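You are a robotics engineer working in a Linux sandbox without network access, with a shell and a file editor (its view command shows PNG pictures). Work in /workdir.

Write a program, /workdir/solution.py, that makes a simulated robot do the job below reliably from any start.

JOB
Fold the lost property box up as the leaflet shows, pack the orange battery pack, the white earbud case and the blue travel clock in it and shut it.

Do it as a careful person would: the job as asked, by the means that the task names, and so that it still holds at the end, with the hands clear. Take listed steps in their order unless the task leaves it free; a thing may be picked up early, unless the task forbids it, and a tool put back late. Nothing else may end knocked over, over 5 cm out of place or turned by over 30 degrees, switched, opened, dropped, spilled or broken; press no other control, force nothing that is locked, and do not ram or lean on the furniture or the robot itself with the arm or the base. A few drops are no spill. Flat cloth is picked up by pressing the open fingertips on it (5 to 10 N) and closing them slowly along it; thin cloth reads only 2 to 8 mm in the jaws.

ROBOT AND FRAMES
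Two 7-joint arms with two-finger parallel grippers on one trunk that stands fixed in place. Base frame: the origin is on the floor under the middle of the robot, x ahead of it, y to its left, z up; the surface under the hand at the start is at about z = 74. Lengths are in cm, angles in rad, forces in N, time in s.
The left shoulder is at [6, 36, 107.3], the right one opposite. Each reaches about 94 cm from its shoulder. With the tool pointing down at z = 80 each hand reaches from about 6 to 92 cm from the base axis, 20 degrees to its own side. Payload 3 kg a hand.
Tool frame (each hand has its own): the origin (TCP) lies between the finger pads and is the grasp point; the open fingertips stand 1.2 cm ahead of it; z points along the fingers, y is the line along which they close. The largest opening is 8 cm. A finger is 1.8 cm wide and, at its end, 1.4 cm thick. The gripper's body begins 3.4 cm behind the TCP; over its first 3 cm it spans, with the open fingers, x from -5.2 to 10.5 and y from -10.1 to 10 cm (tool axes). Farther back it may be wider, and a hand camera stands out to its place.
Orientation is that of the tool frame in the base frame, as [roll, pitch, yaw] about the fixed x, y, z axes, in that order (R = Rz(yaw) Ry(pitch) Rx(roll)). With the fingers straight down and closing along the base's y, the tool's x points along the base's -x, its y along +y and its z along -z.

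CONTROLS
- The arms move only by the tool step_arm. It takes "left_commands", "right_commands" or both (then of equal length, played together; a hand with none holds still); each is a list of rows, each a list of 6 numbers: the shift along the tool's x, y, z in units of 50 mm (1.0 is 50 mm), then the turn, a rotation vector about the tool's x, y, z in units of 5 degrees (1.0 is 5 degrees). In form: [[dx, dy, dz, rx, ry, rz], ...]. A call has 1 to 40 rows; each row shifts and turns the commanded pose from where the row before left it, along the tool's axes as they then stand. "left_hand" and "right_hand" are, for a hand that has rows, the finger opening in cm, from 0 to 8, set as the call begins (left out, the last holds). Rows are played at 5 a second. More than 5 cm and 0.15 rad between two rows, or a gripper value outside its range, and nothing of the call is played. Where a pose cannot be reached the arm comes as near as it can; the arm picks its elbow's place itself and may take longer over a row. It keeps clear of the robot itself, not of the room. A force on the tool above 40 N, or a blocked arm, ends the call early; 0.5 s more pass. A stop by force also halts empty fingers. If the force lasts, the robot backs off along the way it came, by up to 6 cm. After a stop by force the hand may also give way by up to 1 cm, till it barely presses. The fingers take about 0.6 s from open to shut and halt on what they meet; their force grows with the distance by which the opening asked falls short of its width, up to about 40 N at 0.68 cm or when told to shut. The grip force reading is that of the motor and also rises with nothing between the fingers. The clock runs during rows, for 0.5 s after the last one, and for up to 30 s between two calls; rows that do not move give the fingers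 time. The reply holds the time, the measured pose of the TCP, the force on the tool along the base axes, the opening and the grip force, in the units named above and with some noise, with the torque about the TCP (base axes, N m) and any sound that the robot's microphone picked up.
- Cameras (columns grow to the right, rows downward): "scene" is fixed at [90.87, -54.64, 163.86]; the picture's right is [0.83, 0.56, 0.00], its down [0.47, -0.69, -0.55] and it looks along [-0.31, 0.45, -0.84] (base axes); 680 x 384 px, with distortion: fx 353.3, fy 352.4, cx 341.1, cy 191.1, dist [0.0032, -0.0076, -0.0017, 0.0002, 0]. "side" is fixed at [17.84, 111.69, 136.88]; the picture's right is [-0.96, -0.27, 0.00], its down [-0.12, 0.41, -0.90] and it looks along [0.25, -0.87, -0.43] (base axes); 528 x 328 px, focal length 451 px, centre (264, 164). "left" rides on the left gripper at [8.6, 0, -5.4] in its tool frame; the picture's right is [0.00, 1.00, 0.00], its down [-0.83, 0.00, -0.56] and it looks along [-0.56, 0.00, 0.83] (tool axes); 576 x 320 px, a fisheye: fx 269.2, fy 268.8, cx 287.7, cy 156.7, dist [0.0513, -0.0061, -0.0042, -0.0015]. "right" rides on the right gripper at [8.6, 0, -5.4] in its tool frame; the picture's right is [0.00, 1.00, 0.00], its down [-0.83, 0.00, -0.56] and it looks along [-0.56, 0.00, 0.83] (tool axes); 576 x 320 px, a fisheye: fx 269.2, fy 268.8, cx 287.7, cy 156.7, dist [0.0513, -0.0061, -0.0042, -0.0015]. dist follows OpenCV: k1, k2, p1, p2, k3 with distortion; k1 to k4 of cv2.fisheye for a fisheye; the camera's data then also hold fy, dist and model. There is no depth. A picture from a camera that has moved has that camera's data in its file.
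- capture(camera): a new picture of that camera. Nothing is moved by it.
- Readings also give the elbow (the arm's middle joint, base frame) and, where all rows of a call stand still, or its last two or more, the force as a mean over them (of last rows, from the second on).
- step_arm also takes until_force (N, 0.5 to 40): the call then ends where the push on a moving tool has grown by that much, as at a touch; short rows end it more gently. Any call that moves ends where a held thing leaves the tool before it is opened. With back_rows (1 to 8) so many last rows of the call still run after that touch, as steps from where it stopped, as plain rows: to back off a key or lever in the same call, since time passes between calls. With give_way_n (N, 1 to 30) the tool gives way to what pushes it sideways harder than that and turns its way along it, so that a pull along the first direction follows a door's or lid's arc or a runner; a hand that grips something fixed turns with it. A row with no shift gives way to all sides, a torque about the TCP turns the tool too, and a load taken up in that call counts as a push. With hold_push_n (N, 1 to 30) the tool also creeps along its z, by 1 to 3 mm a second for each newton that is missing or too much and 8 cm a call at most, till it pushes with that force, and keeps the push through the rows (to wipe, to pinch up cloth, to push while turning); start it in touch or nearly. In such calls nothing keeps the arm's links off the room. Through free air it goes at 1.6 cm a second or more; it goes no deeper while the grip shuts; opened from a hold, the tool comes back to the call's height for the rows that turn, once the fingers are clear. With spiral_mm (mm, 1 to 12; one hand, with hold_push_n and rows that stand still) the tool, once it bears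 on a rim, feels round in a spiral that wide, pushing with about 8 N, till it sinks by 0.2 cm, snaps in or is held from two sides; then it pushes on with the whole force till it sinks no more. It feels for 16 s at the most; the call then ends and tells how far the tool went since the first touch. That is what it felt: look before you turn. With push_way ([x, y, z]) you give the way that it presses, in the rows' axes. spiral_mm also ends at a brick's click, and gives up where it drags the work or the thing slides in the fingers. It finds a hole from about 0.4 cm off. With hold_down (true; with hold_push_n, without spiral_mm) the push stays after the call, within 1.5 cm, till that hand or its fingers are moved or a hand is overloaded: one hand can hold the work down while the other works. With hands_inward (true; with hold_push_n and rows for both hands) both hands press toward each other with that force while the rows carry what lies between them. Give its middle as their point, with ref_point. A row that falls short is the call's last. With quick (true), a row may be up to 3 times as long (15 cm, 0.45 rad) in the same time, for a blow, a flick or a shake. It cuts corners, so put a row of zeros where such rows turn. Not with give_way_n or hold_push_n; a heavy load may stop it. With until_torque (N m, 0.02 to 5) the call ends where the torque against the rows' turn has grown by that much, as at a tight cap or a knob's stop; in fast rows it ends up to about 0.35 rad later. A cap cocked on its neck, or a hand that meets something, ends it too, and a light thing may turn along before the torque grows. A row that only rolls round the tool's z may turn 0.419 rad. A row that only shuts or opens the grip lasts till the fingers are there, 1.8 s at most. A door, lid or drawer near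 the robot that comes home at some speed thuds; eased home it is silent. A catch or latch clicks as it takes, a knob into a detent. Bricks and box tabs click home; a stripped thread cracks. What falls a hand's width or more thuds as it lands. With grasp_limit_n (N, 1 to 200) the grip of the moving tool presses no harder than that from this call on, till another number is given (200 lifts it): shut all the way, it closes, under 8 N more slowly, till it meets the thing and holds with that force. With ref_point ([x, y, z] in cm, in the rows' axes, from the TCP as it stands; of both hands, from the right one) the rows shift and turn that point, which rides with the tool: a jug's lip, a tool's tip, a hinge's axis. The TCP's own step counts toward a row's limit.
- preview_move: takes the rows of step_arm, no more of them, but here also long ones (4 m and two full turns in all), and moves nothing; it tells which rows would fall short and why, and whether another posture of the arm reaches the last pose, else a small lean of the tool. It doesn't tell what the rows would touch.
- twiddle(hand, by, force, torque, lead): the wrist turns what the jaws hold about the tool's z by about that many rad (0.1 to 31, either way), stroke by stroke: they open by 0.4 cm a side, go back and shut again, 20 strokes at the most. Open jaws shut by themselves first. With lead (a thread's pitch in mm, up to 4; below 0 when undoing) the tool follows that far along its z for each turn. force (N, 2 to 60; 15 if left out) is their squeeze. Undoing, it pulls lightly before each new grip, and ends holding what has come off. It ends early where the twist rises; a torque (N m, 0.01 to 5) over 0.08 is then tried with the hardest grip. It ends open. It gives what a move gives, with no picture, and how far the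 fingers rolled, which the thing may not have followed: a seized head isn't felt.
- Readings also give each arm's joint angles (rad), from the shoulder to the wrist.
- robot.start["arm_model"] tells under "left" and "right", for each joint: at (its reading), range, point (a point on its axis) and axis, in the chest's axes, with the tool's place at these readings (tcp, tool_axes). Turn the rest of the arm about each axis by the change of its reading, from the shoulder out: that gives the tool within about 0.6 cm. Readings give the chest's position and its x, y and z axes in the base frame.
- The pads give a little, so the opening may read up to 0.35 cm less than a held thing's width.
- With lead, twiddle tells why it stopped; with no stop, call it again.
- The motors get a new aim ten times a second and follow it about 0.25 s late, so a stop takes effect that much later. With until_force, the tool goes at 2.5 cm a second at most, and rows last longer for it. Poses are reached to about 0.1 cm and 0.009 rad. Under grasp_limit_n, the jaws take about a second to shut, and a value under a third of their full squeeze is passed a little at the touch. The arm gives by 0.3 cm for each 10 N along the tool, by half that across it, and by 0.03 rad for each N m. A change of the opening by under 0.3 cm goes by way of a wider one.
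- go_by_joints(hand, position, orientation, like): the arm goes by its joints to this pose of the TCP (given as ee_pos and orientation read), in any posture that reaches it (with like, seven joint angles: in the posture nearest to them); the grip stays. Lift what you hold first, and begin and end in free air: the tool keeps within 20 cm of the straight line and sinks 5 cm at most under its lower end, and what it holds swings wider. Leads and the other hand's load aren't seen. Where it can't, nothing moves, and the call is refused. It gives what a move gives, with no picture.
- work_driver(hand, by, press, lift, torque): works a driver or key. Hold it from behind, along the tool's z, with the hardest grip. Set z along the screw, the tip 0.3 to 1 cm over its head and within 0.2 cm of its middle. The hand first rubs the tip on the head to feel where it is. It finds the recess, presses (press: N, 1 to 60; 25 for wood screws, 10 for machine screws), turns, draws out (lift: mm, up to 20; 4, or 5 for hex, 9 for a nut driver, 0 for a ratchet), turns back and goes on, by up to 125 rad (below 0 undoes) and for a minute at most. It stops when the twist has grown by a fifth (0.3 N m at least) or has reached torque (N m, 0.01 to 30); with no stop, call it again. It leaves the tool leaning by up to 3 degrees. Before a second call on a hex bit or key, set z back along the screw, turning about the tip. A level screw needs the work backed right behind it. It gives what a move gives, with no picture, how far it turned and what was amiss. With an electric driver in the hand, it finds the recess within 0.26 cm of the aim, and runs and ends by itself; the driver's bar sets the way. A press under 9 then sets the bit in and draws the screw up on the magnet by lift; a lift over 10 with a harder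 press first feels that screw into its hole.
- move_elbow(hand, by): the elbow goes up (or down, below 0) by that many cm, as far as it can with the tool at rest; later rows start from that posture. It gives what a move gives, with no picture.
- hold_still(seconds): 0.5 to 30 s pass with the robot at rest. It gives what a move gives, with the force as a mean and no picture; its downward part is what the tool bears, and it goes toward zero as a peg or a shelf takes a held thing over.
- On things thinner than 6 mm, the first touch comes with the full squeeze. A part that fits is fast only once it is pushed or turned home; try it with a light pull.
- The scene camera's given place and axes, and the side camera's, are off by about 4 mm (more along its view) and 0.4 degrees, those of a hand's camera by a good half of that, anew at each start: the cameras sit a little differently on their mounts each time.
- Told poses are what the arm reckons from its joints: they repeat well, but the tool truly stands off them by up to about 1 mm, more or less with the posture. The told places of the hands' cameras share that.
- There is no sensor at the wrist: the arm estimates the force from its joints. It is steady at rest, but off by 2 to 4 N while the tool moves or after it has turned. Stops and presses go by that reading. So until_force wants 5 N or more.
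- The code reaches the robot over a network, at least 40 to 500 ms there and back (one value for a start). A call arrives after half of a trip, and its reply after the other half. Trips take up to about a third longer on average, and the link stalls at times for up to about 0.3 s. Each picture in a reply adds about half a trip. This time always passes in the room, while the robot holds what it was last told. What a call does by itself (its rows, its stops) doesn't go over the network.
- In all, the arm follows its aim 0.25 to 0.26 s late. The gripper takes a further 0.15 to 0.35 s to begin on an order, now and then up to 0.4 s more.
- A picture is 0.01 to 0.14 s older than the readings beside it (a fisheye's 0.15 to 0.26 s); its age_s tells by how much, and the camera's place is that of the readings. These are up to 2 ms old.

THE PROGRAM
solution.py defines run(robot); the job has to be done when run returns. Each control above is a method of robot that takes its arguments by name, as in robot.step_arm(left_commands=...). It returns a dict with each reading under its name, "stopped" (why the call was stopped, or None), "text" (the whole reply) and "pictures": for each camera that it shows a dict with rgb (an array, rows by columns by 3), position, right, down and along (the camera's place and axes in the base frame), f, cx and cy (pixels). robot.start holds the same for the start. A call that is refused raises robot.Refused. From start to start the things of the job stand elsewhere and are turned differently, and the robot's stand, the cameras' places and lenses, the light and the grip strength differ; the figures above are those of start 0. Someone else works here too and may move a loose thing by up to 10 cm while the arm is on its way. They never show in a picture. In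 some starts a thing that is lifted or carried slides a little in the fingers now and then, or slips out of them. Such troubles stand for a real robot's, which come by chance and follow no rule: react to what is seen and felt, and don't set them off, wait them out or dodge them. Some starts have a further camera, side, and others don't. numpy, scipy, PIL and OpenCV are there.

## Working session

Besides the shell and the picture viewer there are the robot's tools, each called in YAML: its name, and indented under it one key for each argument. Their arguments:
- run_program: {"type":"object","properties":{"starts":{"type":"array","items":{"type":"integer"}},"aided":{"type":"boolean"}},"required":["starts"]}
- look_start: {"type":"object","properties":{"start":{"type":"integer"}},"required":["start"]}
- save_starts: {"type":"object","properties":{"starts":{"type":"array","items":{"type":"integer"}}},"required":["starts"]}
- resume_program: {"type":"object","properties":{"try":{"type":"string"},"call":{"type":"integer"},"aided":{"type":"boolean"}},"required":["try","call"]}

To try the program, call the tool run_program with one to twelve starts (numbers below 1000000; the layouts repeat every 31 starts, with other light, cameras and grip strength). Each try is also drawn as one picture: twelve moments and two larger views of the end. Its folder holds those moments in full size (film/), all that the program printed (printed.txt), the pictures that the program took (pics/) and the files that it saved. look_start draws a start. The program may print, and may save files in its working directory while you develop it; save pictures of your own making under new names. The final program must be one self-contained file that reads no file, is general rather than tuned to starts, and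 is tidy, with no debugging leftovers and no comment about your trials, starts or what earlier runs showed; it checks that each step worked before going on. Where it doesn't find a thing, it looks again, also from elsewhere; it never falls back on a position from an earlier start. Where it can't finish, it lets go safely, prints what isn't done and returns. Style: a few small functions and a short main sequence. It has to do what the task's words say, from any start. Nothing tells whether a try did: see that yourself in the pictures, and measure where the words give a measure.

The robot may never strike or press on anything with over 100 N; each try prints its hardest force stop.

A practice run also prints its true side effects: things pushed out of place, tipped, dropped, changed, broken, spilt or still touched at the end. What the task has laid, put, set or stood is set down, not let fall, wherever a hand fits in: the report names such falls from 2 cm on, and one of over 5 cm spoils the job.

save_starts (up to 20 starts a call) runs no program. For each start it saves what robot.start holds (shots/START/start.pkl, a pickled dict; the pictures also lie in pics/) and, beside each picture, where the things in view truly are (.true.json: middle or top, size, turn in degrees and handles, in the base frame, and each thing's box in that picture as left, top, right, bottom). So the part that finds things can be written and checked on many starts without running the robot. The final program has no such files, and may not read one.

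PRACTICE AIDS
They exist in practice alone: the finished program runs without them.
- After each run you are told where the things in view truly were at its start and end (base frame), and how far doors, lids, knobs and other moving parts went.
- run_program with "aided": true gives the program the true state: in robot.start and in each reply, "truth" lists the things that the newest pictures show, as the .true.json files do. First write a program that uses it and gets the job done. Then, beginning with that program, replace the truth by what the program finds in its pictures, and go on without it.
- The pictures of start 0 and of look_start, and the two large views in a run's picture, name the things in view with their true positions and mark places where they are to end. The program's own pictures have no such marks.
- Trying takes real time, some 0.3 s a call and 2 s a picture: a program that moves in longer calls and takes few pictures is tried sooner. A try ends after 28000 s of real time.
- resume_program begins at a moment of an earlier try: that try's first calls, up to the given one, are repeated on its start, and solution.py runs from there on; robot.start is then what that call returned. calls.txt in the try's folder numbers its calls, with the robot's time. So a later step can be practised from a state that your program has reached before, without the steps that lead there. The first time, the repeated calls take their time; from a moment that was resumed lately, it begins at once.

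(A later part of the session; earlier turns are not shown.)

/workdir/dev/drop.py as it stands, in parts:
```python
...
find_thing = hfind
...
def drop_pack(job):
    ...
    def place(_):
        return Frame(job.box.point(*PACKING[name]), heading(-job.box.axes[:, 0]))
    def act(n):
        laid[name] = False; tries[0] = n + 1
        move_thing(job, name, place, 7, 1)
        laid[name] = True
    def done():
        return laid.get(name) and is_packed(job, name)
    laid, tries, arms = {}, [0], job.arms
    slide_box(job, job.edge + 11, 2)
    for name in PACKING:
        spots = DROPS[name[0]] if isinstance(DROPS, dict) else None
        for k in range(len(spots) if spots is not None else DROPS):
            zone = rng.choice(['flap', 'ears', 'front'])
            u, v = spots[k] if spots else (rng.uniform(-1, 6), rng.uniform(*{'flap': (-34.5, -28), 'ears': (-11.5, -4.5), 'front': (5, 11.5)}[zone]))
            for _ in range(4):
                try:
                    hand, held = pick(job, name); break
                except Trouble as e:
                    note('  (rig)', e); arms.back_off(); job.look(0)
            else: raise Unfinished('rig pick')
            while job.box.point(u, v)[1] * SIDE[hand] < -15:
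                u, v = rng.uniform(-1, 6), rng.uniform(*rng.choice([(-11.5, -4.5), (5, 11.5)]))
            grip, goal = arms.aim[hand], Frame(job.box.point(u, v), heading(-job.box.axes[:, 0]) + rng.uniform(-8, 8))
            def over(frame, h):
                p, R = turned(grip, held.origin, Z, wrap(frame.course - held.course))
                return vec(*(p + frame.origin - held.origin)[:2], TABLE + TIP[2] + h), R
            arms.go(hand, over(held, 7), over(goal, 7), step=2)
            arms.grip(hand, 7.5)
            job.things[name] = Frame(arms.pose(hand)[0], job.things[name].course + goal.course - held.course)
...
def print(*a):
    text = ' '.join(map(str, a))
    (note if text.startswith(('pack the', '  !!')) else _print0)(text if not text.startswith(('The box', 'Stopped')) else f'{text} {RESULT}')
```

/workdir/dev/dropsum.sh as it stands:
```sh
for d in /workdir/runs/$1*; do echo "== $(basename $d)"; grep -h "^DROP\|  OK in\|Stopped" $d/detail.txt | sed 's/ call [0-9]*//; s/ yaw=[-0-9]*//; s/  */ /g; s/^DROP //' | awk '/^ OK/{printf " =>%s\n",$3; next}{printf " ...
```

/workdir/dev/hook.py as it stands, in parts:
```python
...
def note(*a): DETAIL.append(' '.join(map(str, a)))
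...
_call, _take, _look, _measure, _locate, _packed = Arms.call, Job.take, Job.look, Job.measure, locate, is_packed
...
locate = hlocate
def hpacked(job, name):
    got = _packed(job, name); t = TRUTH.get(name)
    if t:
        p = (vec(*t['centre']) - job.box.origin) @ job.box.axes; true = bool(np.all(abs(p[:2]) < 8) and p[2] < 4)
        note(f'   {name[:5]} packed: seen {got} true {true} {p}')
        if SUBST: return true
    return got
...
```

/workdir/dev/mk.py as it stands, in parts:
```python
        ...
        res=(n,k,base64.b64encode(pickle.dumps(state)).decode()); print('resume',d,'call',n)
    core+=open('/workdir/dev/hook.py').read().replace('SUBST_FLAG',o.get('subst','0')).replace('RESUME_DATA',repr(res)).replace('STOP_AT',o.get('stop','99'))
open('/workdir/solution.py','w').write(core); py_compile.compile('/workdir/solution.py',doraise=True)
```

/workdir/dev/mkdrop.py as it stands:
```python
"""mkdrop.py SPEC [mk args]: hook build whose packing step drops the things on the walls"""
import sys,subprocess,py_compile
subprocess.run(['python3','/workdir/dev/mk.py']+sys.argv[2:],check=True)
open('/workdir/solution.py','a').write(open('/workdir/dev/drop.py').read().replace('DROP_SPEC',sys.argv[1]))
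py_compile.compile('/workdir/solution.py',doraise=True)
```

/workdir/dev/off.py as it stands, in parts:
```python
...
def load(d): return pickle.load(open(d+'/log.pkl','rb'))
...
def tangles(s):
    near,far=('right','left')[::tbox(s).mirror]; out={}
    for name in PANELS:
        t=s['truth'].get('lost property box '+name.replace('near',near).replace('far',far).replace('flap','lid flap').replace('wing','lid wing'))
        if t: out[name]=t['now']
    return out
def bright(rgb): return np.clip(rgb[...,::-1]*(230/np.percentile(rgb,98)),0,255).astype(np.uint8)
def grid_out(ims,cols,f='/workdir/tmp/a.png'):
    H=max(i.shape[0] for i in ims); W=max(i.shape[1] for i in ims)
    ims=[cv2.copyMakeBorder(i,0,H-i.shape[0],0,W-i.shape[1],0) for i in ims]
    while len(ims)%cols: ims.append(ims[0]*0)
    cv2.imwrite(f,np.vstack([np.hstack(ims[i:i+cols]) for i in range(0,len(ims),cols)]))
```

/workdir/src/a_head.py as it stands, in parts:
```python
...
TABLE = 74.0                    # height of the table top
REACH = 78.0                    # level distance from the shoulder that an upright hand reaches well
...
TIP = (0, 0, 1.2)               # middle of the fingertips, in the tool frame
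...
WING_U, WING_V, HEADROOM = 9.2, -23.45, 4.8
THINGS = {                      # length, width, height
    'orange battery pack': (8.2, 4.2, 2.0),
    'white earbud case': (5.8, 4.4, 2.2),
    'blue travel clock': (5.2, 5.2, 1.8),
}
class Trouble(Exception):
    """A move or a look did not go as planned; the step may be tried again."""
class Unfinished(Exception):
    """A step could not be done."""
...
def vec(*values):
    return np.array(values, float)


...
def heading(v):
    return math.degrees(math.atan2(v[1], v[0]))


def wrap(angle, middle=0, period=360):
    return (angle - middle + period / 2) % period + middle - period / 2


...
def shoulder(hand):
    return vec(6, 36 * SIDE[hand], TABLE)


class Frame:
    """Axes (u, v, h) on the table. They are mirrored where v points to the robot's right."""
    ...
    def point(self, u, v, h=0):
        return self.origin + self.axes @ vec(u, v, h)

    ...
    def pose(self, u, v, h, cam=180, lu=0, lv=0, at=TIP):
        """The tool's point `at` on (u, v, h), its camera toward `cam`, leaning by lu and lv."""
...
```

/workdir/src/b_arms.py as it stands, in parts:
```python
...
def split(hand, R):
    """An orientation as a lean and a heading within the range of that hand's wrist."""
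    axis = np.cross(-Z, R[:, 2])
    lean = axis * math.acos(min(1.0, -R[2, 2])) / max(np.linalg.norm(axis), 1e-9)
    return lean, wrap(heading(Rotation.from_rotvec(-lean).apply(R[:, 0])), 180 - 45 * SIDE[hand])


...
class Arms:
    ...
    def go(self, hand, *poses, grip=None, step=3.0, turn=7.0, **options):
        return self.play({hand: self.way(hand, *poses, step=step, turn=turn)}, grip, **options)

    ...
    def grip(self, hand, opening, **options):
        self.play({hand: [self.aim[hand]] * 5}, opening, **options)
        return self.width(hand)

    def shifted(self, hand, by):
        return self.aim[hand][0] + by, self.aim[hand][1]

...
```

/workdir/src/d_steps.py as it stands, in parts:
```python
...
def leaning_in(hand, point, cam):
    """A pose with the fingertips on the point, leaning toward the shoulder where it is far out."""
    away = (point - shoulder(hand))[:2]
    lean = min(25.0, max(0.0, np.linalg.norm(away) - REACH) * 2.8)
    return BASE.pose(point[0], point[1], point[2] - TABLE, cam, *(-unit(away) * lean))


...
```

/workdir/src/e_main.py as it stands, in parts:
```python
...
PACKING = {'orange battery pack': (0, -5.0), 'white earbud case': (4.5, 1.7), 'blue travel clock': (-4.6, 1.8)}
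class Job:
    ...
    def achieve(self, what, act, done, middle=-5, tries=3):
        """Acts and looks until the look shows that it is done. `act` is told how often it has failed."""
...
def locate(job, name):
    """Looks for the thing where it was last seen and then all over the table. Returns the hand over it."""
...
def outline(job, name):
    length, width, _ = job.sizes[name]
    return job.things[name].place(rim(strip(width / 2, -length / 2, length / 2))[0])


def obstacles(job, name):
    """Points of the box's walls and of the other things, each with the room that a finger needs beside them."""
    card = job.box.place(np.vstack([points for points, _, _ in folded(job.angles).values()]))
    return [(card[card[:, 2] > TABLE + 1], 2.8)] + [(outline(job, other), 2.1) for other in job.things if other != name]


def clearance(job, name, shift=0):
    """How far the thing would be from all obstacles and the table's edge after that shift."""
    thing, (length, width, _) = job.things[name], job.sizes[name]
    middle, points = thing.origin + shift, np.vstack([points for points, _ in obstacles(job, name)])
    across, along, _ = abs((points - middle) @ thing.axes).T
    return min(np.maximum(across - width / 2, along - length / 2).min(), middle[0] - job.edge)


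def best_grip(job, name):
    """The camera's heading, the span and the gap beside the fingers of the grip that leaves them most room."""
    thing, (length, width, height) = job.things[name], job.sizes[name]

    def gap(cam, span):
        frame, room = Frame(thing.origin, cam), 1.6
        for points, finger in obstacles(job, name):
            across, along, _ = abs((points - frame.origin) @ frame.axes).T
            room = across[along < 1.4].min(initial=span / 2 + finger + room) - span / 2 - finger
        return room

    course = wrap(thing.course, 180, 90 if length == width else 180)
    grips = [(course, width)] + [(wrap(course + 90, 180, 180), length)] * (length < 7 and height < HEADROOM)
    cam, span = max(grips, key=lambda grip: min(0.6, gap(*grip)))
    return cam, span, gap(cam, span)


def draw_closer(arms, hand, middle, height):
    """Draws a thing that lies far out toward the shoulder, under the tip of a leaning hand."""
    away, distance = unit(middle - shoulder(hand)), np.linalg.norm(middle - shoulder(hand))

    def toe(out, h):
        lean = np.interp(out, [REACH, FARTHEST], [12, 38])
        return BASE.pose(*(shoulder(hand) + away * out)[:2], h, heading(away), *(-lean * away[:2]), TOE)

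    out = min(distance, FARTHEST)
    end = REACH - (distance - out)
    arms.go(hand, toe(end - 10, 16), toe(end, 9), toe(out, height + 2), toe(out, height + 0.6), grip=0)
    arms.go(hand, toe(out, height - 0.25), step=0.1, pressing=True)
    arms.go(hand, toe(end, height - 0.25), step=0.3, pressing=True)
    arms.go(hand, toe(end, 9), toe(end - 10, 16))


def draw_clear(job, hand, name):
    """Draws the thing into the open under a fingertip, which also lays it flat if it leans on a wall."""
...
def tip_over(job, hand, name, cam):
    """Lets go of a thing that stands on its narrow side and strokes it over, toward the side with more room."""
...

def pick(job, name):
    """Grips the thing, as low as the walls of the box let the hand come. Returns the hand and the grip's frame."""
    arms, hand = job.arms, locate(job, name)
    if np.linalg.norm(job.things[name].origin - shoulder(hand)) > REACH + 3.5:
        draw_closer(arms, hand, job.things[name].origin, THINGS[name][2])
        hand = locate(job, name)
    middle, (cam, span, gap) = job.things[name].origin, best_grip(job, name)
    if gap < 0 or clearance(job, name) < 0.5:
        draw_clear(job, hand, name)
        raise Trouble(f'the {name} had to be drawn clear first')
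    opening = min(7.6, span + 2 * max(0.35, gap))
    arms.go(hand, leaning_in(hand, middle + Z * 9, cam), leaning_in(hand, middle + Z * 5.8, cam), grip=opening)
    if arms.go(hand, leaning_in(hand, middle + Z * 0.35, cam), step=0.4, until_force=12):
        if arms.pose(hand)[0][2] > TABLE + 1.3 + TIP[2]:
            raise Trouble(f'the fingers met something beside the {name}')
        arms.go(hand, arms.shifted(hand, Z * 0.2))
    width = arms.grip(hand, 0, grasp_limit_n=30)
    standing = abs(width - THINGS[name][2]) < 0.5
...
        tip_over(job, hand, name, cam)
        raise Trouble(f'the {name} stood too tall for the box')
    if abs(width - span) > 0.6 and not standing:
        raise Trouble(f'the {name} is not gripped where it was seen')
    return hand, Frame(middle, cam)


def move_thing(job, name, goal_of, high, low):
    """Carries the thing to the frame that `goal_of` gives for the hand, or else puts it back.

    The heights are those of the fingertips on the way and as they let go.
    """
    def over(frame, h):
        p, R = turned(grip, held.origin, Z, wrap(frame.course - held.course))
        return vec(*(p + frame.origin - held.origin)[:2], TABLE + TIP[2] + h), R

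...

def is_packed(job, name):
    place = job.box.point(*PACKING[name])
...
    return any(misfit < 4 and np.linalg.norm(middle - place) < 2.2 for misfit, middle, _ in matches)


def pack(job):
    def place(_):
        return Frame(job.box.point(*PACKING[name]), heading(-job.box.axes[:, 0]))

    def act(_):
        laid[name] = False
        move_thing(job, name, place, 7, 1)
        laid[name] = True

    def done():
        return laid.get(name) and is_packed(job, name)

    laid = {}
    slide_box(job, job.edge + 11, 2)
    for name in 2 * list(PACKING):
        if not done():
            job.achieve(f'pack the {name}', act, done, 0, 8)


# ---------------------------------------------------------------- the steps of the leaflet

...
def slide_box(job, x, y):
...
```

```bash
cd /workdir
python3 - <<'EOF'
p='src/e_main.py'; s=open(p).read()
a=s.index('def best_grip'); b=s.index('def draw_closer')
s=s[:a]+'''def best_grip(job, name):
    """The frame (v toward the camera), the span and the gap beside the fingers of the grip that leaves them most room."""
    thing, (length, width, height) = job.things[name], job.sizes[name]

    def gap(frame, span):
        room = 1.6
        for points, finger in obstacles(job, name):
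            across, along, _ = abs((points - frame.origin) @ frame.axes).T
            room = across[along < 1.4].min(initial=span / 2 + finger + room) - span / 2 - finger
        return room

    course = wrap(thing.course, 180, 90 if length == width else 180)
    grips = [(Frame(thing.point(0, v), course), width) for v in ((0, -2, 2) if length > 7 else (0,))]
    if length < 7 and height < HEADROOM:
        grips.append((Frame(thing.origin, wrap(course + 90, 180, 180)), length))
    frame, span = max(grips, key=lambda grip: min(0.6, gap(*grip)))
    return frame, span, gap(frame, span)


'''+s[b:]
a=s.index('def pick'); b=s.index('def move_thing')
s=s[:a]+'''def reach_down(arms, hand, frame, opening):
    """Brings the open fingers down, as low as the walls of the box let the hand come. Returns whether that is low enough."""
    above, near, low = (leaning_in(hand, frame.point(0, 0, h), frame.course) for h in (9, 5.8, 0.35))
    arms.go(hand, above, near, grip=opening)
    if arms.go(hand, low, step=0.4, until_force=12):
        if arms.pose(hand)[0][2] > TABLE + 1.3 + TIP[2]:
            arms.go(hand, above)
            return False
        arms.go(hand, arms.shifted(hand, Z * 0.2))
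    return True


def pick(job, name):
    """Grips the thing. Returns the hand, and the thing's middle with the grip's heading."""
    arms, hand = job.arms, locate(job, name)
    if np.linalg.norm(job.things[name].origin - shoulder(hand)) > REACH + 3.5:
        draw_closer(arms, hand, job.things[name].origin, job.sizes[name][2])
        hand = locate(job, name)
    frame, span, gap = best_grip(job, name)
    hemmed_in = gap < -0.9 or clearance(job, name) < 0
    if hemmed_in or not reach_down(arms, hand, frame, min(7.6, span + 2 * max(0.35, gap))):
        if hemmed_in or gap < 0.35:
            draw_clear(job, hand, name)
        raise Trouble(f'the fingers had no room beside the {name}')
    width = arms.grip(hand, 0, grasp_limit_n=30)
    standing = abs(width - THINGS[name][2]) < 0.5
    if standing and THINGS[name][1] > HEADROOM:
        tip_over(job, hand, name, frame.course)
        raise Trouble(f'the {name} stood too tall for the box')
    if abs(width - span) > 0.6 and not standing:
        raise Trouble(f'the {name} is not gripped where it was seen')
    return hand, Frame(job.things[name].origin, frame.course)


'''+s[b:]
a=s.index('def is_packed'); b=s.index('# ---------------------------------------------------------------- the steps of the leaflet')
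s=s[:a]+'''def is_packed(job, name, anywhere):
    """Whether the thing is in its place, or with `anywhere` in any place that lets the lid come down."""
    place = job.box.point(*PACKING[name])
    matches = [find_thing(view, name, THINGS[name], place[0] + vec(-9, 9), place[1] + vec(-9, 9), 0.2) for view in job.views]
    if any(misfit < 3 and np.linalg.norm(middle - place) < 1.6 for misfit, middle, _ in matches):
        return True
    locate(job, name)
    u, v, _ = ((outline(job, name) - job.box.origin) @ job.box.axes).T
    inside = abs(u).max() < 8.5 and -7.8 < v.min() and v.max() < 6.8 and job.sizes[name][2] < HEADROOM
    return inside and (anywhere or np.linalg.norm(job.things[name].origin - place) < 1.2)


def pack_thing(job, name, anywhere):
    def place(_):
        return Frame(job.box.point(*PACKING[name]), heading(-job.box.axes[:, 0]))

    job.achieve(f'pack the {name}', lambda _: move_thing(job, name, place, 7, 1), lambda: is_packed(job, name, anywhere), 0, 8)


def pack(job):
    *first, last = PACKING
    slide_box(job, job.edge + 11, 2)
    for name in PACKING:
        pack_thing(job, name, name == last)
    for name in first:
        if not is_packed(job, name, True):
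            pack_thing(job, name, True)


'''+s[b:]
open(p,'w').write(s)

p='dev/hook.py'; s=open(p).read()
s=s.replace("def hpacked(job, name):\n    got = _packed(job, name)","def hpacked(job, name, anywhere):\n    got = _packed(job, name, anywhere)")
open(p,'w').write(s)
p='dev/drop.py'; s=open(p).read()
s=s.replace("""        laid[name] = False; tries[0] = n + 1
        move_thing(job, name, place, 7, 1)
        laid[name] = True
""","""        tries[0] = n + 1
        move_thing(job, name, place, 7, 1)
""")
s=s.replace("return laid.get(name) and is_packed(job, name)","return is_packed(job, name, loose or 'blue' in name)")
s=s.replace("laid, tries, arms = {}, [0], job.arms","loose, tries, arms = False, [0], job.arms")
s=s.replace("""            else: raise Unfinished('rig pick')
""","""            else:
                note('  (rig) gave up'); break
""")
s=s.replace("""            try:
                job.achieve(f'pack""","""            try:
                tries[0] = 0
                if not done(): job.achieve(f'pack""")
s=s.replace("""    for name in PACKING:
        if not done()""","""    loose = True
    for name in list(PACKING)[:2]:
        if not done()""")
open(p,'w').write(s)
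EOF
python3 dev/mkdrop.py 2 && sed -n '/def drop_pack/,/^RESULT/p' dev/drop.py | tail -18; awk 'length>132' src/*.py | head
```

```text
                return vec(*(p + frame.origin - held.origin)[:2], TABLE + TIP[2] + h), R
            arms.go(hand, over(held, 7), over(goal, 7), step=2)
            arms.grip(hand, 7.5)
            job.things[name] = Frame(arms.pose(hand)[0], job.things[name].course + goal.course - held.course)
            arms.back_off(); job.look(0)
            head = f'DROP {name[:5]} at ({u:.1f},{v:.1f}) call {COUNT[0]} -> {thing_truth(job, name)}'
            note(head)
            try:
                tries[0] = 0
                if not done(): job.achieve(f'pack the {name}', act, done, 0, 8)
            except Unfinished:
                _print(head, 'FAILED'); raise
            note(f'  OK in {tries[0]} tries: {thing_truth(job, name)}'); RESULT.append(tries[0])
        if not done(): job.achieve(f'pack the {name}', act, done, 0, 8)
    loose = True
    for name in list(PACKING)[:2]:
        if not done(): job.achieve(f'pack the {name}', act, done, 0, 8)
RESULT = []
```

run_program:
  starts: [203,205,208,209]
  aided: true

```text
start 203: the program ran to its end; ended at 1748 s after 951 calls; force stops 0; side effects: none; picture: runs/070_start203/film.png
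truly, at the start (base frame, cm): lost property box middle [55.0, 22.2, 74.1], turned 178.0 degrees; orange battery pack middle [56.8, -19.7, 75.0], turned -45.0 degrees; lost property box inside top [55.0, 22.1, 74.2], turned 178.0 degrees; white earbud case middle [45.7, -11.0, 75.3], turned -26.0 degrees; blue travel clock middle [62.6, 52.6, 74.9], turned -34.0 degrees; lost property box right front ear middle [43.1, 33.7, 74.1], turned to -0.0 degrees (shut 90.0, open 0.0); lost property box inner wall middle [55.5, 38.9, 74.1], turned to -0.0 degrees (shut 90.0, open 0.0); lost property box wall top middle [55.4, 36.1, 74.1], turned to -0.0 degrees (shut 90.0, open 0.0); lost property box front wall middle [55.3, 33.3, 74.1], turned to -0.0 degrees (shut 90.0, open 0.0); lost property box right side middle [42.8, 22.6, 74.1], turned to 0.0 degrees (shut 90.0, open 0.0); lost property box lid flap middle [54.0, -9.8, 74.1], turned to -0.0 degrees (shut 90.0, open 0.0); lost property box left front ear middle [67.5, 33.0, 74.1], turned to -0.0 degrees (shut 90.0, open 0.0); lost property box lid middle [54.3, 0.5, 74.1], turned to 0.0 degrees (shut 90.0, open 0.0); lost property box right lid wing middle [43.0, 0.4, 74.1], turned to 0.0 degrees (shut 90.0, open 0.0); lost property box left lid wing middle [65.6, -0.3, 74.1], turned to 0.0 degrees (shut 90.0, open 0.0); lost property box right back ear middle [42.5, 11.6, 74.1], turned to 0.0 degrees (shut 90.0, open 0.0)
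truly, at the end (base frame, cm): lost property box middle [53.7, 16.9, 74.1], turned -179.0 degrees; orange battery pack middle [53.6, 12.2, 76.3], turned 5.0 degrees; lost property box inside top [53.7, 16.8, 74.2], turned -179.0 degrees; white earbud case middle [58.3, 18.3, 75.3], turned -3.0 degrees; blue travel clock middle [48.9, 18.5, 75.1], turned -88.0 degrees; lost property box wall top middle [53.5, 25.1, 79.3], turned to 85.1 degrees (shut 90.0, open 0.0); lost property box back wall middle [53.9, 8.3, 76.7], turned to 87.7 degrees (shut 90.0, open 0.0); lost property box lid flap middle [53.5, 24.5, 77.1], turned to 87.7 degrees (shut 90.0, open 0.0); lost property box front wall middle [53.5, 25.4, 76.7], turned to 89.5 degrees (shut 90.0, open 0.0); lost property box inner wall middle [53.5, 24.8, 76.8], turned to 94.1 degrees (shut 90.0, open 0.0); lost property box left back ear middle [60.7, 8.8, 76.7], turned to 89.5 degrees (shut 90.0, open 0.0); lost property box left front ear middle [60.1, 25.3, 76.7], turned to 89.6 degrees (shut 90.0, open 0.0); lost property box right back ear middle [47.0, 8.5, 76.7], turned to 89.6 degrees (shut 90.0, open 0.0); lost property box right front ear middle [46.8, 24.9, 76.7], turned to 89.6 degrees (shut 90.0, open 0.0); lost property box lid middle [53.7, 16.3, 79.3], turned to 92.2 degrees (shut 90.0, open 0.0); lost property box left lid wing middle [62.8, 16.9, 77.3], turned to 94.9 degrees (shut 90.0, open 0.0)
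truly, parts that move: lost property box right front ear turns from 90 (shut) to 0 (open) degrees: -0 at the start, -38.3 to 141.4 on the way, 89.6 at the end; lost property box inner wall turns from 90 (shut) to 0 (open) degrees: -0 at the start, -0 to 108.1 on the way, 94.1 at the end; lost property box wall top turns from 90 (shut) to 0 (open) degrees: -0 at the start, -0 to 99.2 on the way, 85.1 at the end; lost property box front wall turns from 90 (shut) to 0 (open) degrees: -0 at the start, -0 to 90.6 on the way, 89.5 at the end; lost property box right side turns from 90 (shut) to 0 (open) degrees: 0 at the start, 0 to 153.7 on the way, 89.2 at the end; lost property box lid flap turns from 90 (shut) to 0 (open) degrees: -0 at the start, -0.1 to 119.2 on the way, 87.7 at the end; lost property box left front ear turns from 90 (shut) to 0 (open) degrees: -0 at the start, -51.3 to 141.7 on the way, 89.6 at the end; lost property box lid turns from 90 (shut) to 0 (open) degrees: 0 at the start, -0.5 to 92.2 on the way, 92.2 at the end
The box is folded, packed and shut. [2, 1, 1, 1, 5, 1]

start 205: the program ran to its end; ended at 1591 s after 748 calls; force stops 1, the hardest at 40 N; side effects: none; picture: runs/070_start205/film.png
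truly, at the start (base frame, cm): lost property box middle [56.9, 26.9, 74.1], turned 157.0 degrees; orange battery pack middle [62.6, -27.1, 75.0], turned 130.0 degrees; lost property box inside top [56.9, 26.8, 74.2], turned 157.0 degrees; white earbud case middle [46.5, -20.5, 75.1], turned 141.0 degrees; blue travel clock middle [49.2, 51.2, 74.9], turned 51.0 degrees; lost property box lid flap middle [44.6, -2.7, 74.1], turned to 0.0 degrees (shut 90.0, open 0.0); lost property box right side middle [45.6, 31.6, 74.1], turned to 0.0 degrees (shut 90.0, open 0.0); lost property box lid middle [48.5, 6.8, 74.1], turned to 0.0 degrees (shut 90.0, open 0.0); lost property box right back ear middle [41.4, 21.4, 74.1], turned to 0.0 degrees (shut 90.0, open 0.0); lost property box left lid wing middle [58.8, 2.1, 74.1], turned to 0.0 degrees (shut 90.0, open 0.0); lost property box back wall middle [52.6, 16.7, 74.1], turned to -0.0 degrees (shut 90.0, open 0.0); lost property box right front ear middle [50.0, 41.9, 74.1], turned to -0.0 degrees (shut 90.0, open 0.0); lost property box right lid wing middle [37.9, 10.8, 74.1], turned to 0.0 degrees (shut 90.0, open 0.0); lost property box front wall middle [61.2, 37.1, 74.1], turned to -0.0 degrees (shut 90.0, open 0.0); lost property box left back ear middle [63.9, 12.1, 74.1], turned to 0.0 degrees (shut 90.0, open 0.0); lost property box wall top middle [62.3, 39.7, 74.1], turned to -0.0 degrees (shut 90.0, open 0.0)
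truly, at the end (base frame, cm): lost property box middle [53.9, 17.0, 74.1], turned -179.0 degrees; orange battery pack middle [53.8, 11.6, 75.2], turned 175.0 degrees; lost property box inside top [53.9, 16.8, 74.2], turned -179.0 degrees; white earbud case middle [58.4, 18.7, 75.3], turned -89.0 degrees; blue travel clock middle [49.3, 18.7, 75.1], turned 1.0 degrees; lost property box wall top middle [53.8, 25.2, 79.3], turned to 88.0 degrees (shut 90.0, open 0.0); lost property box back wall middle [54.0, 8.4, 76.7], turned to 87.7 degrees (shut 90.0, open 0.0); lost property box front wall middle [53.8, 25.4, 76.7], turned to 89.5 degrees (shut 90.0, open 0.0); lost property box lid flap middle [53.8, 24.6, 77.1], turned to 87.4 degrees (shut 90.0, open 0.0); lost property box inner wall middle [53.8, 24.9, 76.8], turned to 91.2 degrees (shut 90.0, open 0.0); lost property box left front ear middle [60.5, 25.3, 76.7], turned to 89.6 degrees (shut 90.0, open 0.0); lost property box left back ear middle [60.8, 8.8, 76.7], turned to 89.5 degrees (shut 90.0, open 0.0); lost property box right front ear middle [47.1, 25.1, 76.7], turned to 89.6 degrees (shut 90.0, open 0.0); lost property box right back ear middle [47.1, 8.6, 76.7], turned to 89.5 degrees (shut 90.0, open 0.0); lost property box lid middle [53.9, 16.4, 79.3], turned to 92.4 degrees (shut 90.0, open 0.0); lost property box left lid wing middle [63.0, 16.9, 77.2], turned to 94.2 degrees (shut 90.0, open 0.0)
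truly, parts that move: lost property box lid flap turns from 90 (shut) to 0 (open) degrees: 0 at the start, -0.2 to 120.6 on the way, 87.4 at the end; lost property box right side turns from 90 (shut) to 0 (open) degrees: 0 at the start, 0 to 156.8 on the way, 90 at the end; lost property box lid turns from 90 (shut) to 0 (open) degrees: 0 at the start, -1.4 to 92.4 on the way, 92.4 at the end; lost property box right back ear turns from 90 (shut) to 0 (open) degrees: 0 at the start, -56.1 to 157.5 on the way, 89.5 at the end; lost property box left lid wing turns from 90 (shut) to 0 (open) degrees: 0 at the start, -0.1 to 160.9 on the way, 94.2 at the end; lost property box back wall turns from 90 (shut) to 0 (open) degrees: -0 at the start, -0.2 to 90.5 on the way, 87.7 at the end; lost property box right front ear turns from 90 (shut) to 0 (open) degrees: -0 at the start, -51.2 to 142.8 on the way, 89.6 at the end; lost property box right lid wing turns from 90 (shut) to 0 (open) degrees: 0 at the start, 0 to 158.1 on the way, 92.1 at the end
moving the orange battery pack aside: stopped in row 13 (right hand): the held thing left the tool; the commanded pose is now the measured one
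slide the blank to the edge: stopped in row 11 (left hand): the force on the tool passed its limit at 40 N (the readings are from after the stop); the commanded pose is now the measured one
The box is folded, packed and shut. [1, 1, 1, 1, 1, 1]

start 208: the program ran to its end; ended at 1765 s after 843 calls; force stops 0; side effects: none; picture: runs/070_start208/film.png
truly, at the start (base frame, cm): lost property box middle [61.5, -7.3, 74.1], turned 168.0 degrees; orange battery pack middle [79.6, -39.5, 75.0], turned 87.0 degrees; lost property box inside top [61.5, -7.4, 74.2], turned 168.0 degrees; white earbud case middle [75.6, -49.5, 75.1], turned -176.0 degrees; blue travel clock middle [63.0, 19.4, 74.9], turned 110.0 degrees; lost property box lid flap middle [55.0, -38.7, 74.1], turned to 0.0 degrees (shut 90.0, open 0.0); lost property box right lid wing middle [46.0, -26.6, 74.1], turned to 0.0 degrees (shut 90.0, open 0.0); lost property box lid middle [57.1, -28.6, 74.1], turned to 0.0 degrees (shut 90.0, open 0.0); lost property box inner wall middle [65.0, 9.1, 74.1], turned to -0.0 degrees (shut 90.0, open 0.0); lost property box wall top middle [64.4, 6.3, 74.1], turned to -0.0 degrees (shut 90.0, open 0.0); lost property box right front ear middle [51.9, 6.1, 74.1], turned to -0.0 degrees (shut 90.0, open 0.0); lost property box left lid wing middle [68.1, -31.3, 74.1], turned to 0.0 degrees (shut 90.0, open 0.0); lost property box front wall middle [63.8, 3.6, 74.1], turned to -0.0 degrees (shut 90.0, open 0.0); lost property box right back ear middle [47.4, -15.6, 74.1], turned to 0.0 degrees (shut 90.0, open 0.0); lost property box back wall middle [59.3, -18.1, 74.1], turned to -0.0 degrees (shut 90.0, open 0.0); lost property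 box left front ear middle [75.7, 1.2, 74.1], turned to -0.0 degrees (shut 90.0, open 0.0)
truly, at the end (base frame, cm): lost property box middle [54.2, 17.1, 74.1], turned -179.0 degrees; orange battery pack middle [54.3, 11.8, 75.2], turned 1.0 degrees; lost property box inside top [54.2, 17.0, 74.2], turned -179.0 degrees; white earbud case middle [59.0, 19.0, 75.3], turned -88.0 degrees; blue travel clock middle [49.5, 18.7, 75.1], turned 180.0 degrees; lost property box wall top middle [54.1, 25.4, 79.3], turned to 87.0 degrees (shut 90.0, open 0.0); lost property box back wall middle [54.3, 8.5, 76.7], turned to 87.7 degrees (shut 90.0, open 0.0); lost property box lid flap middle [54.1, 24.7, 77.1], turned to 87.6 degrees (shut 90.0, open 0.0); lost property box front wall middle [54.1, 25.6, 76.7], turned to 89.5 degrees (shut 90.0, open 0.0); lost property box inner wall middle [54.1, 25.1, 76.8], turned to 92.2 degrees (shut 90.0, open 0.0); lost property box left front ear middle [60.8, 25.4, 76.7], turned to 89.6 degrees (shut 90.0, open 0.0); lost property box left back ear middle [61.2, 9.0, 76.7], turned to 89.5 degrees (shut 90.0, open 0.0); lost property box right back ear middle [47.5, 8.8, 76.7], turned to 89.5 degrees (shut 90.0, open 0.0); lost property box right front ear middle [47.4, 25.3, 76.7], turned to 89.6 degrees (shut 90.0, open 0.0); lost property box lid middle [54.2, 16.5, 79.3], turned to 92.3 degrees (shut 90.0, open 0.0); lost property box left lid wing middle [63.4, 17.0, 77.2], turned to 91.3 degrees (shut 90.0, open 0.0)
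truly, parts that move: lost property box lid flap turns from 90 (shut) to 0 (open) degrees: 0 at the start, -1 to 119.5 on the way, 87.6 at the end; lost property box right lid wing turns from 90 (shut) to 0 (open) degrees: 0 at the start, 0 to 158 on the way, 92.6 at the end; lost property box lid turns from 90 (shut) to 0 (open) degrees: 0 at the start, -1.2 to 92.3 on the way, 92.3 at the end; lost property box inner wall turns from 90 (shut) to 0 (open) degrees: -0 at the start, -0 to 104.3 on the way, 92.2 at the end; lost property box wall top turns from 90 (shut) to 0 (open) degrees: -0 at the start, -0 to 99.4 on the way, 87 at the end; lost property box right front ear turns from 90 (shut) to 0 (open) degrees: -0 at the start, -47.6 to 140 on the way, 89.6 at the end; lost property box left lid wing turns from 90 (shut) to 0 (open) degrees: 0 at the start, -0.1 to 160.1 on the way, 91.3 at the end; lost property box front wall turns from 90 (shut) to 0 (open) degrees: -0 at the start, -0.6 to 90.7 on the way, 89.5 at the end
The box is folded, packed and shut. [2, 3, 2, 1, 1, 1]

start 209: the program ran to its end; ended at 2140 s after 1019 calls; force stops 0; side effects: none; picture: runs/070_start209/film.png
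truly, at the start (base frame, cm): lost property box middle [66.0, 11.9, 74.1], turned 175.0 degrees; orange battery pack middle [66.5, -32.1, 75.0], turned -96.0 degrees; lost property box inside top [65.9, 11.8, 74.2], turned 175.0 degrees; white earbud case middle [61.7, -44.6, 75.1], turned 113.0 degrees; blue travel clock middle [74.6, 37.9, 74.9], turned -145.0 degrees; lost property box right front ear middle [54.7, 24.0, 74.1], turned to -0.0 degrees (shut 90.0, open 0.0); lost property box right side middle [53.8, 12.9, 74.1], turned to 0.0 degrees (shut 90.0, open 0.0); lost property box lid flap middle [63.4, -20.1, 74.1], turned to 0.0 degrees (shut 90.0, open 0.0); lost property box front wall middle [66.8, 22.9, 74.1], turned to -0.0 degrees (shut 90.0, open 0.0); lost property box wall top middle [67.1, 25.8, 74.1], turned to -0.0 degrees (shut 90.0, open 0.0); lost property box right back ear middle [52.9, 1.9, 74.1], turned to 0.0 degrees (shut 90.0, open 0.0); lost property box inner wall middle [67.3, 28.5, 74.1], turned to -0.0 degrees (shut 90.0, open 0.0); lost property box lid middle [64.2, -9.8, 74.1], turned to 0.0 degrees (shut 90.0, open 0.0); lost property box right lid wing middle [52.9, -9.3, 74.1], turned to 0.0 degrees (shut 90.0, open 0.0); lost property box left lid wing middle [75.5, -11.1, 74.1], turned to 0.0 degrees (shut 90.0, open 0.0); lost property box back wall middle [65.1, 0.9, 74.1], turned to -0.0 degrees (shut 90.0, open 0.0)
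truly, at the end (base frame, cm): lost property box middle [64.0, 17.6, 74.1], turned -179.0 degrees; orange battery pack middle [63.9, 12.5, 75.2], turned 180.0 degrees; lost property box inside top [64.0, 17.5, 74.2], turned -179.0 degrees; white earbud case middle [68.5, 19.1, 76.4], turned -87.0 degrees; blue travel clock middle [62.8, 17.6, 75.1], turned -180.0 degrees; lost property box wall top middle [63.9, 25.9, 79.3], turned to 87.2 degrees (shut 90.0, open 0.0); lost property box front wall middle [63.9, 26.1, 76.7], turned to 89.5 degrees (shut 90.0, open 0.0); lost property box back wall middle [64.1, 9.0, 76.7], turned to 87.7 degrees (shut 90.0, open 0.0); lost property box lid flap middle [63.9, 25.2, 77.0], turned to 87.3 degrees (shut 90.0, open 0.0); lost property box inner wall middle [63.9, 25.6, 76.8], turned to 92.0 degrees (shut 90.0, open 0.0); lost property box left front ear middle [70.6, 25.9, 76.7], turned to 89.6 degrees (shut 90.0, open 0.0); lost property box left back ear middle [71.0, 9.5, 76.7], turned to 89.5 degrees (shut 90.0, open 0.0); lost property box right front ear middle [57.2, 25.8, 76.7], turned to 89.6 degrees (shut 90.0, open 0.0); lost property box right back ear middle [57.3, 9.3, 76.7], turned to 89.5 degrees (shut 90.0, open 0.0); lost property box lid middle [64.0, 17.0, 79.3], turned to 92.5 degrees (shut 90.0, open 0.0); lost property box left lid wing middle [73.1, 17.5, 77.2], turned to 94.2 degrees (shut 90.0, open 0.0)
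truly, parts that move: lost property box right front ear turns from 90 (shut) to 0 (open) degrees: -0 at the start, -48.9 to 142.6 on the way, 89.6 at the end; lost property box right side turns from 90 (shut) to 0 (open) degrees: 0 at the start, 0 to 155.7 on the way, 89.3 at the end; lost property box lid flap turns from 90 (shut) to 0 (open) degrees: 0 at the start, 0 to 122.5 on the way, 87.3 at the end; lost property box front wall turns from 90 (shut) to 0 (open) degrees: -0 at the start, -1.3 to 90.7 on the way, 89.5 at the end; lost property box wall top turns from 90 (shut) to 0 (open) degrees: -0 at the start, -0.3 to 99.4 on the way, 87.2 at the end; lost property box right back ear turns from 90 (shut) to 0 (open) degrees: 0 at the start, -51.9 to 157.3 on the way, 89.5 at the end; lost property box inner wall turns from 90 (shut) to 0 (open) degrees: -0 at the start, -0.2 to 104.1 on the way, 92 at the end; lost property box lid turns from 90 (shut) to 0 (open) degrees: 0 at the start, -3 to 92.5 on the way, 92.5 at the end
close the lid: the left hand fell short by 1.3 cm
The box is folded, packed and shut. [7, 1, 1, 1, 1, 3]
```

```bash
cd /workdir; sh dev/dropsum.sh 070
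```

```text
== 070_start203
orang at (0.4,10.1) -> [-0.7 10.6 2.1] =>2
orang at (0.5,-11.3) -> [ 0.5 -11.3 2.3] =>1
white at (1.2,-33.1) -> [ -1.2 -41.9 1.1] =>1
white at (2.0,-11.0) -> [ 1.9 -11.3 1.3] =>1
blue at (5.1,6.5) -> [4.7 6.7 2.8] =>5
blue at (2.1,-7.6) -> [ -1.43 -12.16 1.1 ] =>1

== 070_start205
orang at (-0.5,8.3) -> [-1.2 15.5 1. ] =>1
orang at (1.8,10.9) -> [ 0.6 16.1 1. ] =>1
white at (-0.2,9.4) -> [-1.8 15.5 1.1] =>1
white at (1.0,-10.7) -> [ 1.1 -10.9 1.3] =>1
blue at (1.2,9.5) -> [ 2.2 13.8 0.9] =>1
blue at (0.0,10.4) -> [-1.8 15.8 0.9] =>1

== 070_start208
orang at (0.7,7.8) -> [0.2 5.7 2.3] =>2
orang at (5.9,-31.0) -> [ 4.07 -24.57 1.2 ] =>3
white at (5.0,7.4) -> [5.5 5.7 2.4] =>2
white at (4.6,9.0) -> [ 3.81 12.14 1.1 ] =>1
blue at (0.1,-10.8) -> [ 0.01 -10.7 1.1 ] =>1
blue at (-0.1,8.6) -> [ 2.27 15.26 0.9 ] =>1

== 070_start209
orang at (0.9,-34.4) -> [ 0.6 -33.9 1. ] =>7
orang at (0.5,10.2) -> [ 1.4 15.9 1. ] =>1
white at (3.6,-30.5) -> [ 3.5 -27.7 2.4] =>1
white at (3.8,-10.3) -> [ 3.7 -10.5 2.4] =>1
blue at (2.6,-6.3) -> [ -0.1 -13.9 1.1] =>1
blue at (3.5,7.5) -> [4.8 5.4 2.8] =>3
```

```bash
cd /workdir
rm -rf src_bak_v3 && cp -r src src_bak_v3
sed -n '/DROP orang at (0.9/,/OK in/p' runs/070_start209/detail.txt | grep -v "packed: seen\|^pack the orange battery pack: the fingers had" | cut -c1-150; echo ...; tail -14 runs/070_start209/detail.txt | cut -c1-170
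```

```text
DROP orang at (0.9,-34.4) call 400 -> [  0.6 -33.9   1. ] yaw=-86
[405] orang at [ 61.87 -32.06],3 err=[ 0.07 -0.06],-1
[410] orang at [ 61.8  -32.06],5 err=[ 0.   -0.06],1
    drag: (8.2, 4.2, 2.0) misfit 1.0 clear -0.0 gap -2.4 from [  0.6 -33.9   1. ] yaw=-86
      to [  0.7 -37.9   1. ] yaw=-86 box moved [0. 0. 0.]
[426] drop_pack box=[61.2  1.9],90 err=[ 0.04 -0.05],0.2
[435] orang at [ 61.95 -36.13],3 err=[ 0.05 -0.13],-1
[440] orang at [ 61.95 -36.14],4 err=[ 0.05 -0.14],-0
[455] drop_pack box=[61.2  1.9],90 err=[ 0.07 -0.05],0.1
[460] orang at [ 61.92 -36.13],4 err=[ 0.02 -0.13],-0
[465] orang at [ 61.95 -36.12],3 err=[ 0.05 -0.12],-1
[480] drop_pack box=[61.2  1.9],90 err=[ 0.05 -0.07],0.2
[485] orang at [ 61.92 -36.12],4 err=[ 0.02 -0.12],-0
[490] orang at [ 61.94 -36.15],4 err=[ 0.04 -0.15],-0
[505] drop_pack box=[61.2  1.9],90 err=[ 0.05 -0.06],0.2
[510] orang at [ 61.93 -36.13],4 err=[ 0.03 -0.13],-0
[515] orang at [ 61.96 -36.11],4 err=[ 0.06 -0.11],-0
[530] drop_pack box=[61.2  1.9],90 err=[ 0.04 -0.07],0.2
[535] orang at [ 61.96 -36.17],3 err=[ 0.06 -0.17],-1
[540] orang at [ 61.96 -36.1 ],3 err=[ 0.06 -0.1 ],-1
  !![544] drop_pack/act/move_thing: stopped in row 4 (right hand): the held thing left the tool; the commanded pose is now the measured one
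pack the orange battery pack: the orange battery pack has slipped out
[558] drop_pack box=[61.2  1.9],90 err=[ 0.06 -0.04],0.2
[568] orang at [ 61.94 -36.18],2 err=[ 0.04 -0.18],-1
[573] orang at [ 61.94 -36.08],180 err=[ 0.04 -0.08],-3
[588] drop_pack box=[61.2  1.9],90 err=[ 0.04 -0.07],0.2
  OK in 7 tries: [ 0.1 -5.1  1.2] yaw=-89
...
   orang packed: seen True true True [-0.31 -5.81  1.2 ]
[940] white at [65.97  4.02],90 err=[0.27 0.02],-3
   white packed: seen True true True [4.56 1.11 2.4 ]
[953] shut/close/slide_box box=[64.2 17. ],90 err=[ 0.02 -0.07],-0.1
close the lid: the left hand fell short by 1.3 cm
[974] shut box=[64.1 17.7],90 err=[-0.01 -0.09],0.1 BW=3 lid=-3 flap=52 FBE=88
    back wall: 1 (3) lid: -1 (-3)
[981] shut/close/resting_swing box=[64.1 17.7],90 err=[-0.01 -0.1 ],0.1
    back wall: 1 (3) lid: -1 (-3)
[1008] shut box=[64.  17.6],91 err=[ 0.13 -0.1 ],-0.3 BW=88 lid=90 flap=90
    back wall: 88 (88) lid: 89 (90) [0. 0.]
[1019] shut box=[64.  17.6],91 err=[ 0.13 -0.09],-0.2 lid=92 flap=87
    back wall: 87 (88) lid: 93 (92) [0. 0.]
The box is folded, packed and shut. [7, 1, 1, 1, 1, 3]
```

```bash
cd /workdir && cat > tmp/w5.py <<'EOF'
exec(open('/workdir/dev/off.py').read())
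LOG,SHOTS=load('runs/070_start209')
for n,tag,name,a,r in LOG:
    if 440<n<447 or 954<n<964:
        h='right' if 'right_commands' in a else 'left'
        print(n,tag.split('/')[-1],name,h,r.get(h+'_ee_pos'),'F',r.get(h+'_wrist_force'),'w',r.get(h+'_gripper_width'),a.get(h+'_hand'),(r.get('stopped') or '')[:40], np.array(r.get(h+'_joint angles')) if n>950 else '')
s=[s for s in SHOTS if s['n']==440][0]
print({k:s['angles'][k] for k in ('back wall','lid','flap')}, {k:v for k,v in tangles(s).items() if k in ('back wall','lid','flap')})
EOF
python3 tmp/w5.py; sed -n '/DROP orang at (0.9/,/OK in/p' runs/070_start209/detail.txt | grep "^pack the" | cut -c1-120
```

```text
441 reach_down step_arm right [62.02, -36.16, 81.0] F [0.7, 0.7, -0.3] w 7.28 7.26164298826692  
442 reach_down step_arm right [61.98, -36.12, 77.42] F [0.0, -2.0, -0.6] w 7.31 None stopped in row 12 (right hand): the forc 
443 reach_down step_arm right [61.93, -36.3, 84.16] F [0.1, 0.0, -3.4] w 7.28 None  
444 back_off step_arm right [61.93, -36.25, 84.16] F [0.2, -0.5, -3.0] w 7.98 8.0  
445 back_off step_arm right [61.85, -36.23, 89.14] F [0.0, -0.9, -2.3] w 7.98 None  
446 back_off step_arm right [61.85, -36.23, 89.12] F [0.0, -0.7, -1.5] w 7.98 None  
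955 lift_lid step_arm left [61.2, -12.98, 87.68] F [2.3, 1.5, 1.2] w 8.01 8.0  [ 0.59  0.82  0.18  1.35 -0.15  0.99  0.81]
956 lift_lid step_arm left [61.15, -12.98, 77.75] F [3.1, 1.6, 1.4] w 8.01 None  [ 0.61  0.99  0.15  1.32 -0.17  0.84  0.81]
957 lift_lid step_arm left [61.29, -12.86, 78.06] F [2.3, 2.3, 6.6] w 0.73 0.0  [ 0.61  0.99  0.15  1.32 -0.18  0.85  0.81]
958 lift_lid step_arm left [61.11, 5.53, 95.77] F [4.4, -1.3, 3.8] w 0.14 None  [-0.67  0.68  1.12  2.1   0.81  0.53 -0.43]
959 lift_lid step_arm right [66.23, 2.23, 89.26] F [-1.0, -5.4, -0.9] w 0.0 0.0  [ 0.22  0.65  0.3   1.75  0.89  0.61 -1.84]
960 lift_lid step_arm left [61.11, 5.63, 95.69] F [1.3, 1.1, 2.7] w 3.05 3.0  [-0.69  0.69  1.13  2.11  0.78  0.53 -0.41]
961 lift_lid step_arm left [61.24, 11.53, 99.96] F [2.6, 0.5, 2.1] w 3.05 None  [-0.89  0.56  1.2   2.14  0.79  0.69 -0.4 ]
962 swing_lid step_arm left [64.63, 27.59, 79.82] F [-1.2, 11.2, 21.5] w 7.03 7.0  [-0.81  0.86  0.84  2.08 -0.19  0.47 -1.56]
963 back_off step_arm left [64.66, 27.59, 79.87] F [-1.1, 1.1, 2.2] w 7.92 7.930000000000001  [-0.81  0.86  0.84  2.08 -0.19  0.46 -1.57]
{'back wall': 0, 'lid': 1, 'flap': 68} {'back wall': 1.4, 'lid': -1.4, 'flap': 69.0}
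pack the orange battery pack: the fingers had no room beside the orange battery pack
pack the orange battery pack: the fingers had no room beside the orange battery pack
pack the orange battery pack: the fingers had no room beside the orange battery pack
pack the orange battery pack: the fingers had no room beside the orange battery pack
pack the orange battery pack: the fingers had no room beside the orange battery pack
pack the orange battery pack: the orange battery pack has slipped out
```

```bash
cd /workdir && cat > tmp/w6.py <<'EOF'
exec(open('/workdir/dev/off.py').read())
LOG,SHOTS=load('runs/070_start209')
ims=[bright(s['picture']['rgb']) for s in SHOTS if 950<s['n']<975]
print([ (s['n'],s['hand']) for s in SHOTS if 950<s['n']<975])
grid_out(ims,2)
for n,tag,name,a,r in LOG:
    if n in (961,962,963) or (n>981 and 'swing_lid' in tag):
        h='right' if 'right_commands' in a else 'left'
        t={x['name']:x for x in r.get('truth') or []}
        b=t.get('lost property box'); 
        print(n,h,len(a.get(h+'_commands',[])),r['time'],r[h+'_ee_pos'],np.degrees(r[h+'_orientation']).round(),r[h+'_wrist_force'],r[h+'_wrist_torque'],np.array(r[h+'_joint angles']),b and (b['centre'],b['yaw']))
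EOF
python3 tmp/w6.py; grep -n "^ *962\|^962" runs/070_start209/calls.txt | cut -c1-300
```

```text
[(951, 'left'), (953, 'right'), (972, 'left'), (974, 'right')]
961 left 5 1992.3 [61.24, 11.53, 99.96] [-122.    0.  180.] [2.6, 0.5, 2.1] [0.16, 0.26, -0.32] [-0.89  0.56  1.2   2.14  0.79  0.69 -0.4 ] ([63.8, 20.3, 74.1], -180.0)
962 left 28 1998.8 [64.63, 27.59, 79.82] [178.  30.  89.] [-1.2, 11.2, 21.5] [-0.39, -0.54, 0.27] [-0.81  0.86  0.84  2.08 -0.19  0.47 -1.56] ([64.3, 17.7, 74.1], -179.0)
963 left 5 2002.0 [64.66, 27.59, 79.87] [177.  30.  89.] [-1.1, 1.1, 2.2] [-0.18, 0.01, -0.04] [-0.81  0.86  0.84  2.08 -0.19  0.46 -1.57] ([64.3, 17.6, 74.1], -179.0)
990 left 28 2072.7 [64.03, 27.62, 78.74] [-180.   30.   90.] [0.0, 1.6, 1.0] [-0.12, 0.12, 0.11] [-1.08  1.26  1.11  2.   -0.9   0.71 -1.11] ([63.9, 17.7, 74.1], -180.0)
991 right 19 2077.3 [66.02, 16.51, 88.66] [178.  37. -91.] [1.1, -1.8, 0.9] [-0.06, 0.09, 0.26] [ 0.8   0.88 -0.22  1.33  1.03  0.8  -1.58] ([63.9, 17.6, 74.1], -180.0)
992 left 5 2079.2 [64.12, 33.58, 78.85] [-180.   30.   90.] [-0.8, 0.1, -0.6] [-0.1, -0.22, -0.02] [-1.19  1.27  1.13  1.99 -0.87  0.79 -1.23] ([63.9, 17.6, 74.1], -180.0)
962:962 1998.8 s step_arm
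```

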